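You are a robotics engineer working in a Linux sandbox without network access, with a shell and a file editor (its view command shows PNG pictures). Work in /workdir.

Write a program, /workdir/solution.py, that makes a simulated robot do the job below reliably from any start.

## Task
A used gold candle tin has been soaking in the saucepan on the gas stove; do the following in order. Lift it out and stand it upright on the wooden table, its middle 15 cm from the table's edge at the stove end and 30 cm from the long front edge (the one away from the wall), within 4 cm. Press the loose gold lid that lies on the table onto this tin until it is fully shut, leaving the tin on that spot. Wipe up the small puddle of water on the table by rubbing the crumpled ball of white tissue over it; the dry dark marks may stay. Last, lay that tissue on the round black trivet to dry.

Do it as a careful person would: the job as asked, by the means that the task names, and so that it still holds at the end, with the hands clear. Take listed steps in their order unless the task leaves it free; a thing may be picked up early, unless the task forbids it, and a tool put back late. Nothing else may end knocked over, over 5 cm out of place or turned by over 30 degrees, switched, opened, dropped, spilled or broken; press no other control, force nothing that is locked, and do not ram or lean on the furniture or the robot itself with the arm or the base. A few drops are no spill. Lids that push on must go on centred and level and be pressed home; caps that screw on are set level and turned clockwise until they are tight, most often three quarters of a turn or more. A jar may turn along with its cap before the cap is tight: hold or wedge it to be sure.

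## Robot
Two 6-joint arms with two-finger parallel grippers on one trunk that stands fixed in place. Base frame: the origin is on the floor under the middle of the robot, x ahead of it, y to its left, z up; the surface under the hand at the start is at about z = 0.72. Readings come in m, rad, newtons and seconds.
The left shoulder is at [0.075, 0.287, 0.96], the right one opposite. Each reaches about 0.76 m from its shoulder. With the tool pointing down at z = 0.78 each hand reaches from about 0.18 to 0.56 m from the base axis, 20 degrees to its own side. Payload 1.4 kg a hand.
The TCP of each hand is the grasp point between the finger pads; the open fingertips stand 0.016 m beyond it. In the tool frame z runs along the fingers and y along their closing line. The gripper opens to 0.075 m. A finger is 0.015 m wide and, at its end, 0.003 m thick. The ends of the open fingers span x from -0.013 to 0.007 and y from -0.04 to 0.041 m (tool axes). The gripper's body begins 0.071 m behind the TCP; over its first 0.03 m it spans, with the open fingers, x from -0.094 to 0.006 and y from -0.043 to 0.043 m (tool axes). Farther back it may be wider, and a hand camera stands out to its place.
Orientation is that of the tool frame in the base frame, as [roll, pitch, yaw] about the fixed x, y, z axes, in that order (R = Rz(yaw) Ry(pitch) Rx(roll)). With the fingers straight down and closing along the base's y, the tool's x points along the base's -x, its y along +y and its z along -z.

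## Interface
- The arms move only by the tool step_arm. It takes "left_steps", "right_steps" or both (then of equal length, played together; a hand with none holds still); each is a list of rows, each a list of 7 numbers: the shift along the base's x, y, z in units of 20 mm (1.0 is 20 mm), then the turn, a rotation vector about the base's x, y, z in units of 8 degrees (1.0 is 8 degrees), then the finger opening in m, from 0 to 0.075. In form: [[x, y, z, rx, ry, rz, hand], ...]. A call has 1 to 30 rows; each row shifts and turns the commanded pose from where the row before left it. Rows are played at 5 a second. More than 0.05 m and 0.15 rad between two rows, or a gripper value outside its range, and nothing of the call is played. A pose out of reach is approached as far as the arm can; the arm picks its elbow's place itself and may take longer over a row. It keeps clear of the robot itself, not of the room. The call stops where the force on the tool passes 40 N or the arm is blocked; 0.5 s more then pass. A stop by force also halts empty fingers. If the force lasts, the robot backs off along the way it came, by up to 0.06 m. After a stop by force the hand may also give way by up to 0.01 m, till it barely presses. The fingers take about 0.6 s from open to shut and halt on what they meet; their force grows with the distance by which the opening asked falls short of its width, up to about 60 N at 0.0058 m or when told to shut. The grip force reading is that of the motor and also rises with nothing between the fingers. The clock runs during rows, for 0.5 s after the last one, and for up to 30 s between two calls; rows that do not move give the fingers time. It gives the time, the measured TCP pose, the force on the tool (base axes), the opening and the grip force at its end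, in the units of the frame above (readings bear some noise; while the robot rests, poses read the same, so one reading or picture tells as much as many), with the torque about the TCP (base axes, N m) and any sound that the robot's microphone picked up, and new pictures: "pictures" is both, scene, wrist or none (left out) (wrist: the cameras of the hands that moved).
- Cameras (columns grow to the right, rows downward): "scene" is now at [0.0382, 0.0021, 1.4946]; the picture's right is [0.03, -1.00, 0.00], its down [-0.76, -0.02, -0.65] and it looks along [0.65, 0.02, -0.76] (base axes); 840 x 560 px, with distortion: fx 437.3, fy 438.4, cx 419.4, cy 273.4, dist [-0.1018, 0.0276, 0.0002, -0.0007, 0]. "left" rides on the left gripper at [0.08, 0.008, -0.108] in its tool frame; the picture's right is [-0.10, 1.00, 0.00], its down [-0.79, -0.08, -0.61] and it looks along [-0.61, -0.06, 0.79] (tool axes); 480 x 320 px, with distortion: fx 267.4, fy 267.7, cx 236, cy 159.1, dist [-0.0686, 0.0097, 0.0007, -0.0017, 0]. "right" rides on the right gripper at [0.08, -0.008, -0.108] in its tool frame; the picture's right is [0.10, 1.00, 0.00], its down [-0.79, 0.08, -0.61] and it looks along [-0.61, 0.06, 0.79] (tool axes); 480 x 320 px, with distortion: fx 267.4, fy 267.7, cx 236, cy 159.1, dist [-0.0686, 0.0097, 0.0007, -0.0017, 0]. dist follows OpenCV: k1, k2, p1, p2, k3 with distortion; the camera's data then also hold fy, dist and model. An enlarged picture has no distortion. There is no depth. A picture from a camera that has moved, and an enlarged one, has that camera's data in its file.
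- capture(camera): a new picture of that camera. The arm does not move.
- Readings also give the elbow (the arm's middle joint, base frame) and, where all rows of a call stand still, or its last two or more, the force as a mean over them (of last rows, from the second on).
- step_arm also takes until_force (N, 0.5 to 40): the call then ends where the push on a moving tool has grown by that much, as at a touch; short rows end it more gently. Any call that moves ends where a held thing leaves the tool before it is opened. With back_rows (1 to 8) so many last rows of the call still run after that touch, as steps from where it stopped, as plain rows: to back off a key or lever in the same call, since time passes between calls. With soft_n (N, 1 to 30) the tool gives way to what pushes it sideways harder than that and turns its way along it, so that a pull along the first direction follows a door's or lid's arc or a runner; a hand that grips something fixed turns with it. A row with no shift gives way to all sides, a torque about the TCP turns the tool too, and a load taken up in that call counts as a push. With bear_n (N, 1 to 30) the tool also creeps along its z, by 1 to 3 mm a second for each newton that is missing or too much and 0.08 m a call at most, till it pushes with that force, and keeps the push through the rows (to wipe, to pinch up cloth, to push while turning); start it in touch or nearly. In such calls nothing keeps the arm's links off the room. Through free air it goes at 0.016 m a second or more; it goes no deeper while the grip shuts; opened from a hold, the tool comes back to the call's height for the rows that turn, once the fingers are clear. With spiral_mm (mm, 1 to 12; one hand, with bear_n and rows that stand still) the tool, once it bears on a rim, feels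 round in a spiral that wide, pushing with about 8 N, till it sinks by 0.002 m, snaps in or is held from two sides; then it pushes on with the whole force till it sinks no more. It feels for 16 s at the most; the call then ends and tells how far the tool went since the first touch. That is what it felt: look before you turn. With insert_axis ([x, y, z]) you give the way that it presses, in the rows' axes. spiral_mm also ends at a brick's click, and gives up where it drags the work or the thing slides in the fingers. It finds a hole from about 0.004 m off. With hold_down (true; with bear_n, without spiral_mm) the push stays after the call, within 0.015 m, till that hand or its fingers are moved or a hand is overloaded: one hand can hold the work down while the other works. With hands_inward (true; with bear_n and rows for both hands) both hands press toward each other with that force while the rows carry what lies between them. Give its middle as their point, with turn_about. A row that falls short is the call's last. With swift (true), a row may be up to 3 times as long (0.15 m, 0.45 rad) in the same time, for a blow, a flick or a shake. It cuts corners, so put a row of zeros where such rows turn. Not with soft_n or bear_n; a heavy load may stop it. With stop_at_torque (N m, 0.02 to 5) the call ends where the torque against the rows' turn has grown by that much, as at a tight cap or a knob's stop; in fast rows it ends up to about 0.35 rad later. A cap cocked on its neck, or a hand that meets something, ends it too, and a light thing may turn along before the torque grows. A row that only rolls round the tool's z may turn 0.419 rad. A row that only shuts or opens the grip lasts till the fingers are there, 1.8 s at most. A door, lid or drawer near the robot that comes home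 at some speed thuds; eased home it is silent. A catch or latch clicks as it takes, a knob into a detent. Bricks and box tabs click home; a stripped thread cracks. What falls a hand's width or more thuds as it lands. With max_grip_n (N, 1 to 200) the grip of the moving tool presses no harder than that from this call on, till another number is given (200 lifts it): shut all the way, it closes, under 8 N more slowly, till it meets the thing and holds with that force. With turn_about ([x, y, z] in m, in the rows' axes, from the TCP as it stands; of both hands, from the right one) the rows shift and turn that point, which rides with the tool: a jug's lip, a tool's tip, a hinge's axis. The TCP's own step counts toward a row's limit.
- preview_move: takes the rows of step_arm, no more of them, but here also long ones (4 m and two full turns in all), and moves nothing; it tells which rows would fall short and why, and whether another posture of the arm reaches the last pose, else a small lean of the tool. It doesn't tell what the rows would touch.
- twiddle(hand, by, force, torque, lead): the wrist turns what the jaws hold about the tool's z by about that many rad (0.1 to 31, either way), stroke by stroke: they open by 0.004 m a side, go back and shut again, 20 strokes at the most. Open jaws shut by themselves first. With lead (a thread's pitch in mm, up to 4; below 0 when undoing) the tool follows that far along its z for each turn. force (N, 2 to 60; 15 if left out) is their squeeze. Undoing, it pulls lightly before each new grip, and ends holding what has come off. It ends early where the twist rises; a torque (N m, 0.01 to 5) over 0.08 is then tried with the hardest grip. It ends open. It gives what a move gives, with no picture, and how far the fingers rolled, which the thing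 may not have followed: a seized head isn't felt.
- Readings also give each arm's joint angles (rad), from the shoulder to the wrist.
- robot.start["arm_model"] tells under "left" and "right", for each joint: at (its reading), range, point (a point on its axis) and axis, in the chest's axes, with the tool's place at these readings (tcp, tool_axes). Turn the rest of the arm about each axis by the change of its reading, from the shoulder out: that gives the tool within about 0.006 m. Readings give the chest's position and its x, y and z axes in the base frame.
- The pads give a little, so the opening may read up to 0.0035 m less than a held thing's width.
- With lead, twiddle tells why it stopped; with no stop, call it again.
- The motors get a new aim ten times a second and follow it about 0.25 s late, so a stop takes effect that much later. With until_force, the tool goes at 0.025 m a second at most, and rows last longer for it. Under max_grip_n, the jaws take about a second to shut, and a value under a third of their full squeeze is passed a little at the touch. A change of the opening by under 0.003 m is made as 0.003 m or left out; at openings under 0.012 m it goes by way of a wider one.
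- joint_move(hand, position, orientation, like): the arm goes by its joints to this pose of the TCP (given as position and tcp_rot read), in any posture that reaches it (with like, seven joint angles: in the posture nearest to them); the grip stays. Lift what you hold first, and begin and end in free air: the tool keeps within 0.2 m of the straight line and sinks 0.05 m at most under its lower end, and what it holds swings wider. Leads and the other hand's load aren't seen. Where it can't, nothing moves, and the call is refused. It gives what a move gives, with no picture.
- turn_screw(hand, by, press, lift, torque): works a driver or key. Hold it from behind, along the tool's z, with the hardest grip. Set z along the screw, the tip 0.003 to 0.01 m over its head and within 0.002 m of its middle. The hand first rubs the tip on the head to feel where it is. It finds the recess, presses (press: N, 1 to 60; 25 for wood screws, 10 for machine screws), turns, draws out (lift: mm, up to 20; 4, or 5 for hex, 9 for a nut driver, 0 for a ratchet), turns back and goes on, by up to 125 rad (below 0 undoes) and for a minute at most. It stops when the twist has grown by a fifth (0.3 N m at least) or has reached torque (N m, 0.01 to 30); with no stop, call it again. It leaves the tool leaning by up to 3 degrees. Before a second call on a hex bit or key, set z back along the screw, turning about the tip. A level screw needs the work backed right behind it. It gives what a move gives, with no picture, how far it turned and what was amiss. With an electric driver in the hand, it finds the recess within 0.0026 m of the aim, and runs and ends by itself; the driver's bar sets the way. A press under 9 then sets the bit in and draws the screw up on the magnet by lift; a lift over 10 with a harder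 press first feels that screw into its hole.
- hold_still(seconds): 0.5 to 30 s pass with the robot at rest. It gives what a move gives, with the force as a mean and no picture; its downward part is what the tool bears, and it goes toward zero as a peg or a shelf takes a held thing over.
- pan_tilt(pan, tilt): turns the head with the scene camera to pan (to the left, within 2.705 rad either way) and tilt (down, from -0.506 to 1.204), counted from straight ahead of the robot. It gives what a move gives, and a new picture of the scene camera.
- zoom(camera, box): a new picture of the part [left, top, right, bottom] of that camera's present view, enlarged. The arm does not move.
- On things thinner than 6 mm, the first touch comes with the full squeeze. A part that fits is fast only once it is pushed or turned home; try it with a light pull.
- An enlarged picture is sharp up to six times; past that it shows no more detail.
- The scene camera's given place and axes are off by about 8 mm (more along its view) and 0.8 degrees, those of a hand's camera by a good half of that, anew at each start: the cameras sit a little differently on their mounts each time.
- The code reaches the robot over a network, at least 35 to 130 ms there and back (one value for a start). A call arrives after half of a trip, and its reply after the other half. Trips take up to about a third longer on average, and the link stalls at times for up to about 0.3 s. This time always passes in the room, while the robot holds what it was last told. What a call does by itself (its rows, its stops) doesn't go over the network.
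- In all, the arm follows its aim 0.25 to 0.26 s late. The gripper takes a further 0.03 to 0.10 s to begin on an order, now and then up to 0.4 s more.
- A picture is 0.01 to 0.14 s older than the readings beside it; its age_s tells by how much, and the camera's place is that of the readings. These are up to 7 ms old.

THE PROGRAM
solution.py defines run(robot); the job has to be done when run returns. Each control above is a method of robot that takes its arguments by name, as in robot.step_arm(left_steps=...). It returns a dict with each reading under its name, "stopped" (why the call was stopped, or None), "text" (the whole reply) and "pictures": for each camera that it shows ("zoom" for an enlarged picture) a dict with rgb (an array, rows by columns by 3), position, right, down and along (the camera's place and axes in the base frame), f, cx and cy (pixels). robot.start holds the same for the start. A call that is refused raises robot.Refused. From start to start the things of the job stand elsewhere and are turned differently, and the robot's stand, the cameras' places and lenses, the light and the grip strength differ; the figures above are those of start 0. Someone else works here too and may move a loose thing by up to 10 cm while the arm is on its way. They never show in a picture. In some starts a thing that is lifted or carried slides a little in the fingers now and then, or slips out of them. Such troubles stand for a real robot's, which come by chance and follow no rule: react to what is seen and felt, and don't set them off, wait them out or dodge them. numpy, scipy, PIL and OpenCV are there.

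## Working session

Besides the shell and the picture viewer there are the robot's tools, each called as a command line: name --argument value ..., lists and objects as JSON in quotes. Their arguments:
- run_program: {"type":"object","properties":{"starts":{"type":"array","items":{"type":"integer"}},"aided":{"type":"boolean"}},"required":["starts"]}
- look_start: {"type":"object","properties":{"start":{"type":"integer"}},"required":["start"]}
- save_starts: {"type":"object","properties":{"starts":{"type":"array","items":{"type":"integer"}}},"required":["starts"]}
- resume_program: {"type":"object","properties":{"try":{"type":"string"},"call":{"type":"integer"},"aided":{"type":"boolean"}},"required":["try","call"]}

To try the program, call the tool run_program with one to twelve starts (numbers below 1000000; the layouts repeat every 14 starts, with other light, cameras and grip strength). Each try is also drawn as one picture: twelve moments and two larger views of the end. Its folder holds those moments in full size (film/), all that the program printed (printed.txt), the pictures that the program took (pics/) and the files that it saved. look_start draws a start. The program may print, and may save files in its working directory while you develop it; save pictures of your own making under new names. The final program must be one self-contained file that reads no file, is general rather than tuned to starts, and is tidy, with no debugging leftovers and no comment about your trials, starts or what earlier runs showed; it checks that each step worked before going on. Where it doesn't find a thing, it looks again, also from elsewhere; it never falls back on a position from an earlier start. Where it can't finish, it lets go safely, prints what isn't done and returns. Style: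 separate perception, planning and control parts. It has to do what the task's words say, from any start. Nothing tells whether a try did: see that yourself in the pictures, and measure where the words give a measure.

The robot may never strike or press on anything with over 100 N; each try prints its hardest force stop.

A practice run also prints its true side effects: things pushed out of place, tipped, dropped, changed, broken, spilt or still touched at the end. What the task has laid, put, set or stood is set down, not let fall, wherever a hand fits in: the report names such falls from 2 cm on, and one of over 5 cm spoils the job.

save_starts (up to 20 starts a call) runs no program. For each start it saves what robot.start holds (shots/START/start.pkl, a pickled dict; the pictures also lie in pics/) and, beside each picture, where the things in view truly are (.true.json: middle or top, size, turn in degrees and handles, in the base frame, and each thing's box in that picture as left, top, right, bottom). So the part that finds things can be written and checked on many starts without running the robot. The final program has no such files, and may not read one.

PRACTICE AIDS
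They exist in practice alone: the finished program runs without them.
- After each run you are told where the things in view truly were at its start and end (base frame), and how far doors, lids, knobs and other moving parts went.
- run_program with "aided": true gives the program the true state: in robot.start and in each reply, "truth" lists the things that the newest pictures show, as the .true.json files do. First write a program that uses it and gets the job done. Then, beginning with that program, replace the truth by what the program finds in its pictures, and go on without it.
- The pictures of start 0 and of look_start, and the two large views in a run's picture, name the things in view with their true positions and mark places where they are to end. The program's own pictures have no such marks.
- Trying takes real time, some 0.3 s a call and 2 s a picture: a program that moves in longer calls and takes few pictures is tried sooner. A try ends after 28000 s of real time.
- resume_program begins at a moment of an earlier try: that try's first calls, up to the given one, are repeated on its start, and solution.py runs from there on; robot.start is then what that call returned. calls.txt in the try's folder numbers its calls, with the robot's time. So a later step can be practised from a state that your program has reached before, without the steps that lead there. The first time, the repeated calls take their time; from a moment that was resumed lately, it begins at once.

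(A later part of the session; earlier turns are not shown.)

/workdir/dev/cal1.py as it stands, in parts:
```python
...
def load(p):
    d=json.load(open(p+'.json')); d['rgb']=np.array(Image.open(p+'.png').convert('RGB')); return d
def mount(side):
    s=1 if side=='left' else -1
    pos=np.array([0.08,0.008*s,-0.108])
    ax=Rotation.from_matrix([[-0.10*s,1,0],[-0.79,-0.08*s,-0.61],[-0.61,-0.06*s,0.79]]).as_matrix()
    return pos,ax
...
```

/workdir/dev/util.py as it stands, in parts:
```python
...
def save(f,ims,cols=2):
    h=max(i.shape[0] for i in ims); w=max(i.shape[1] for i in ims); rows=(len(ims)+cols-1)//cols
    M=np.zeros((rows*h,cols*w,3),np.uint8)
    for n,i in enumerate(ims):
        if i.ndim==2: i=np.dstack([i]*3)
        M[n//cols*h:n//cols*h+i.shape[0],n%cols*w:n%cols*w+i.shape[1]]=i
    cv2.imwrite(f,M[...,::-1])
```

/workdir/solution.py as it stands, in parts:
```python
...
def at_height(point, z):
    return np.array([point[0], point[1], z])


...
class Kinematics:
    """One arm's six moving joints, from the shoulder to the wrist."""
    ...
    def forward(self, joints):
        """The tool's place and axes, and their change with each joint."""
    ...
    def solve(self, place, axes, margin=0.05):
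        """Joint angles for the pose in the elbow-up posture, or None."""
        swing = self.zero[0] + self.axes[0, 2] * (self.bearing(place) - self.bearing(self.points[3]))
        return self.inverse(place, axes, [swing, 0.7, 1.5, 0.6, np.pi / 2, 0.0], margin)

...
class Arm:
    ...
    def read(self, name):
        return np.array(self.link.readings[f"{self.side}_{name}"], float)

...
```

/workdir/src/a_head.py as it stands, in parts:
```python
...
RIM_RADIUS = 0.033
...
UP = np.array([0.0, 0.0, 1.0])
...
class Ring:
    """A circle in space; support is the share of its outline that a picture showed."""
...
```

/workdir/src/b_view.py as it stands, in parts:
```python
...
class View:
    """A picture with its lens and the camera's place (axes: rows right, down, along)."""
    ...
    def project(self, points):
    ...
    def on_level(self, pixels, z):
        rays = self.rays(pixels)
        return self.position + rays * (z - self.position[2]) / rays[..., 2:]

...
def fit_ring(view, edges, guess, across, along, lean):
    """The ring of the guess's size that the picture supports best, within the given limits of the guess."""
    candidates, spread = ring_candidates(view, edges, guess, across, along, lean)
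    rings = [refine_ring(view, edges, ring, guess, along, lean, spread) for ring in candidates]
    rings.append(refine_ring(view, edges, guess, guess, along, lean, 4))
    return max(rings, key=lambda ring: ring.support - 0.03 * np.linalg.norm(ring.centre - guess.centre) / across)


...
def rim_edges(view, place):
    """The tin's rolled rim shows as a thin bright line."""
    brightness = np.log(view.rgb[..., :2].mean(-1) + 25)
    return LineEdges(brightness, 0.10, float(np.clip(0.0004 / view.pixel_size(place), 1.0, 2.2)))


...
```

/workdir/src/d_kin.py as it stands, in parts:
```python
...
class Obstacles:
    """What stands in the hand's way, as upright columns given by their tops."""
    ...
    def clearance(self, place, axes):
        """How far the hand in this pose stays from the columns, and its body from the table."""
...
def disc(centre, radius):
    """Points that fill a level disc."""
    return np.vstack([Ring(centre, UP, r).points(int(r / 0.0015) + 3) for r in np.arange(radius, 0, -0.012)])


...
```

View /workdir/dev/a.png

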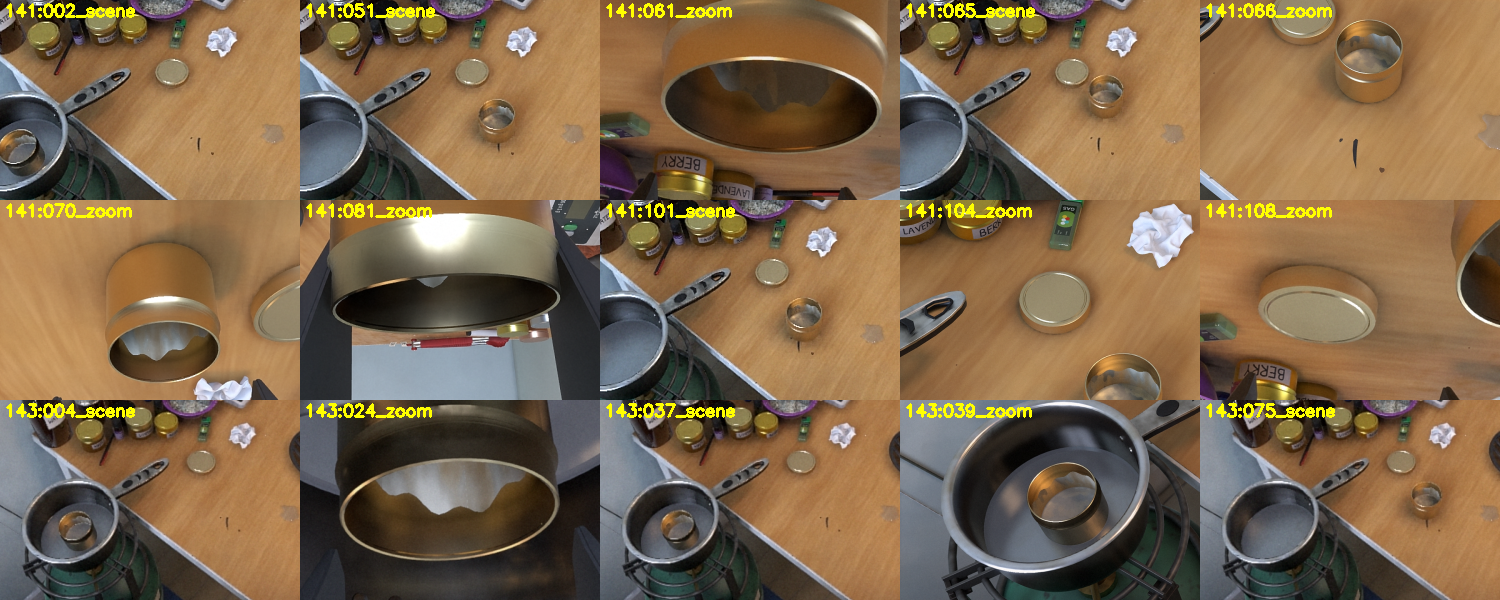

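```bash
cd /workdir/dev; sed -n 36,54p ../runs/076_start141/calls.txt | tr '\n' ';'; ls ../runs/076_start141/film; cat > t9.py <<'EOF'
import sys,glob
sys.path.insert(0,'/workdir/dev')
from cal1 import *
R='/workdir/runs/076_start141/pics/'
def tin(n,guess):
    v=View(load(R+n)); g=np.array(guess); r=fit_ring(v,rim_edges(v,g),Ring(g,UP,RIM_RADIUS),0.06,0.025,0.08); 
    return (v.on_level(v.project(r.centre),0.774) if v.position[2]>1.3 else r.centre).round(3),round(r.support,2)
print('050',tin('050_zoom',[0.48,-0.056,0.774]),'066',tin('066_zoom',[0.52,-0.056,0.774]),'061',tin('061_zoom',[0.54,-0.07,0.774]))
for n in ('056_zoom','061_zoom','108_zoom'):
    v=View(load(R+n)); cp,ca=mount('right'); axes=(np.linalg.inv(ca)@v.axes).T; place=v.position-axes@cp
    print(n,'tcp',place.round(3),'cam',v.position,'z',axes[:,2].round(2),[round(Obstacles([disc(np.array(c),0.034)]).clearance(place,axes),3) for c in (tin('050_zoom',[0.48,-0.056,0.774])[0],tin('066_zoom',[0.52,-0.056,0.774])[0],tin('061_zoom',[0.54,-0.07,0.774])[0])])
Image.fromarray(np.hstack([cv2.resize(load(R+n)['rgb'],(480,320)) for n in ('052_zoom','056_zoom','061_zoom')])).save('a.png')
EOF
python3 t9.py
```

```text
36 53.1 s step_arm;37 55.1 s step_arm;38 57.1 s step_arm;39 62.5 s step_arm;40 63.6 s pan_tilt;41 63.9 s zoom;42 65.2 s pan_tilt;43 65.6 s zoom;44 70.4 s step_arm;45 71.6 s step_arm;46 71.7 s zoom;47 73.0 s step_arm;48 75.8 s step_arm;49 77.4 s step_arm;50 77.4 s zoom;51 79.2 s step_arm;52 84.8 s step_arm;53 85.8 s pan_tilt;54 86.2 s zoom;00_0s.png
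01_35s.png
02_62s.png
03_86s.png
04_125s.png
05_170s.png
06_213s.png
07_253s.png
08_361s.png
09_478s.png
10_499s.png
11_503s.png
050 (array([ 0.461, -0.046,  0.774]), 0.92) 066 (array([ 0.514, -0.069,  0.774]), 0.94) 061 (array([ 0.536, -0.067,  0.77 ]), 0.92)
056_zoom tcp [ 0.289 -0.232  0.818] cam [ 0.1839 -0.27    0.8931] z [ 0.32  0.09 -0.94] [0.163, 0.163, 0.163]
061_zoom tcp [ 0.556 -0.051  0.795] cam [ 0.4752 -0.1555  0.8211] z [ 0.44  0.51 -0.74] [0.032, 0.018, 0.016]
108_zoom tcp [ 0.562 -0.05   0.799] cam [ 0.4918 -0.1594  0.8344] z [ 0.36  0.5  -0.79] [0.037, 0.018, 0.016]
```

View /workdir/dev/a.png

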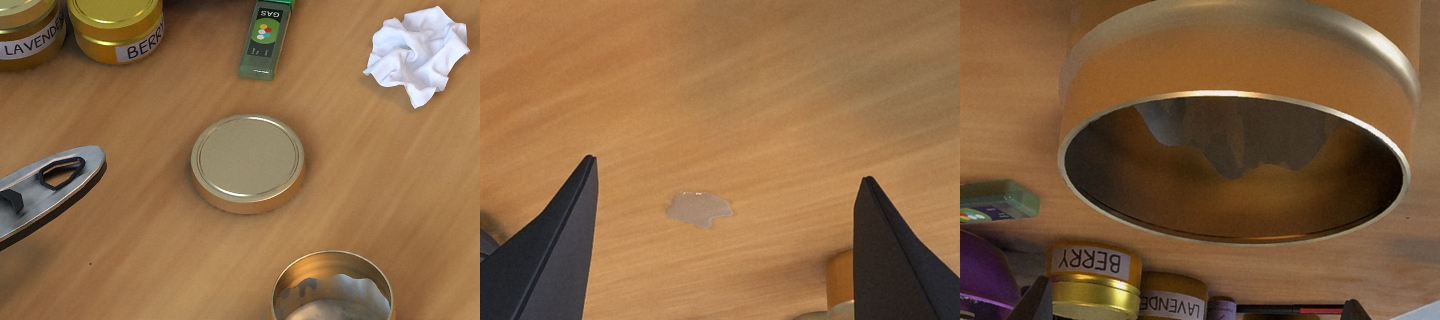

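```bash
cd /workdir/dev; cat > t9.py <<'EOF'
import sys,pickle
sys.path.insert(0,'/workdir/dev')
from cal1 import *
R='/workdir/runs/076_start141/pics/'
st=pickle.load(open('/workdir/shots/127/start.pkl','rb'))
K=Kinematics(st['arm_model']['right'],np.array(st['chest position']))
J=[]
for n in ('056_zoom','061_zoom'):
    v=View(load(R+n)); cp,ca=mount('right'); axes=(np.linalg.inv(ca)@v.axes).T; place=v.position-axes@cp
    J.append(K.solve(at_height(place,0.845),axes,0))
O=Obstacles([disc(np.array([0.483,-0.044,0.770]),0.034)])
for s in np.linspace(0,1,11):
    p,a,_=K.forward(J[0]+s*(J[1]-J[0])); pts=p+np.r_[O.BODY,O.FINGERS]@a.T
    print(p.round(3),'lowest',pts[:,2].min().round(3),'clear',round(O.clearance(p,a),3))
print('at the end',O.clearance(place,axes))
EOF
python3 t9.py; cd ..; md5sum solution.py; grep -n -i -e 'note(' -e 'probe(' -e truth -e 'open(' -e pickle -e 'debug' -e 'start [0-9]' -e trial solution.py; awk 'length>120' solution.py | wc -l; wc -l solution.py; python3 - <<'EOF'
import ast,re
s=open('/workdir/solution.py').read(); t=ast.parse(s)
names=[n.name for n in ast.walk(t) if isinstance(n,(ast.FunctionDef,ast.ClassDef))]+re.findall(r'\b[A-Z][A-Z_]{2,}\b',s)+['Counter','suppress','islice','product','Callable','KDTree']
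print([n for n in set(names) if len(re.findall(r'\b'+n+r'\b',s))<2])
EOF
```

```text
[ 0.289 -0.232  0.845] lowest 0.827 clear 0.19
[ 0.32  -0.216  0.852] lowest 0.834 clear 0.193
[ 0.35  -0.199  0.858] lowest 0.839 clear 0.162
[ 0.38  -0.182  0.862] lowest 0.843 clear 0.138
[ 0.409 -0.164  0.864] lowest 0.845 clear 0.116
[ 0.437 -0.146  0.864] lowest 0.845 clear 0.098
[ 0.464 -0.127  0.863] lowest 0.844 clear 0.083
[ 0.489 -0.108  0.861] lowest 0.842 clear 0.075
[ 0.513 -0.089  0.857] lowest 0.839 clear 0.071
[ 0.536 -0.07   0.852] lowest 0.834 clear 0.066
[ 0.556 -0.051  0.845] lowest 0.828 clear 0.061
at the end 0.019716512739696598
e9c117e4d370f0b755892b67cc2c3a11  solution.py
258:    def residuals(trial):
259:        return np.r_[np.sum((view.project(trial.points(count)) - targets) * normals, axis=1),
260:                     (trial.normal - guess.normal) / max(lean, 1e-3),
261:                     (trial.centre - guess.centre) @ sight / max(along, 1e-4)]
0
1626 solution.py
['TCP', 'INTER_LINEAR', 'BORDER_CONSTANT']
```

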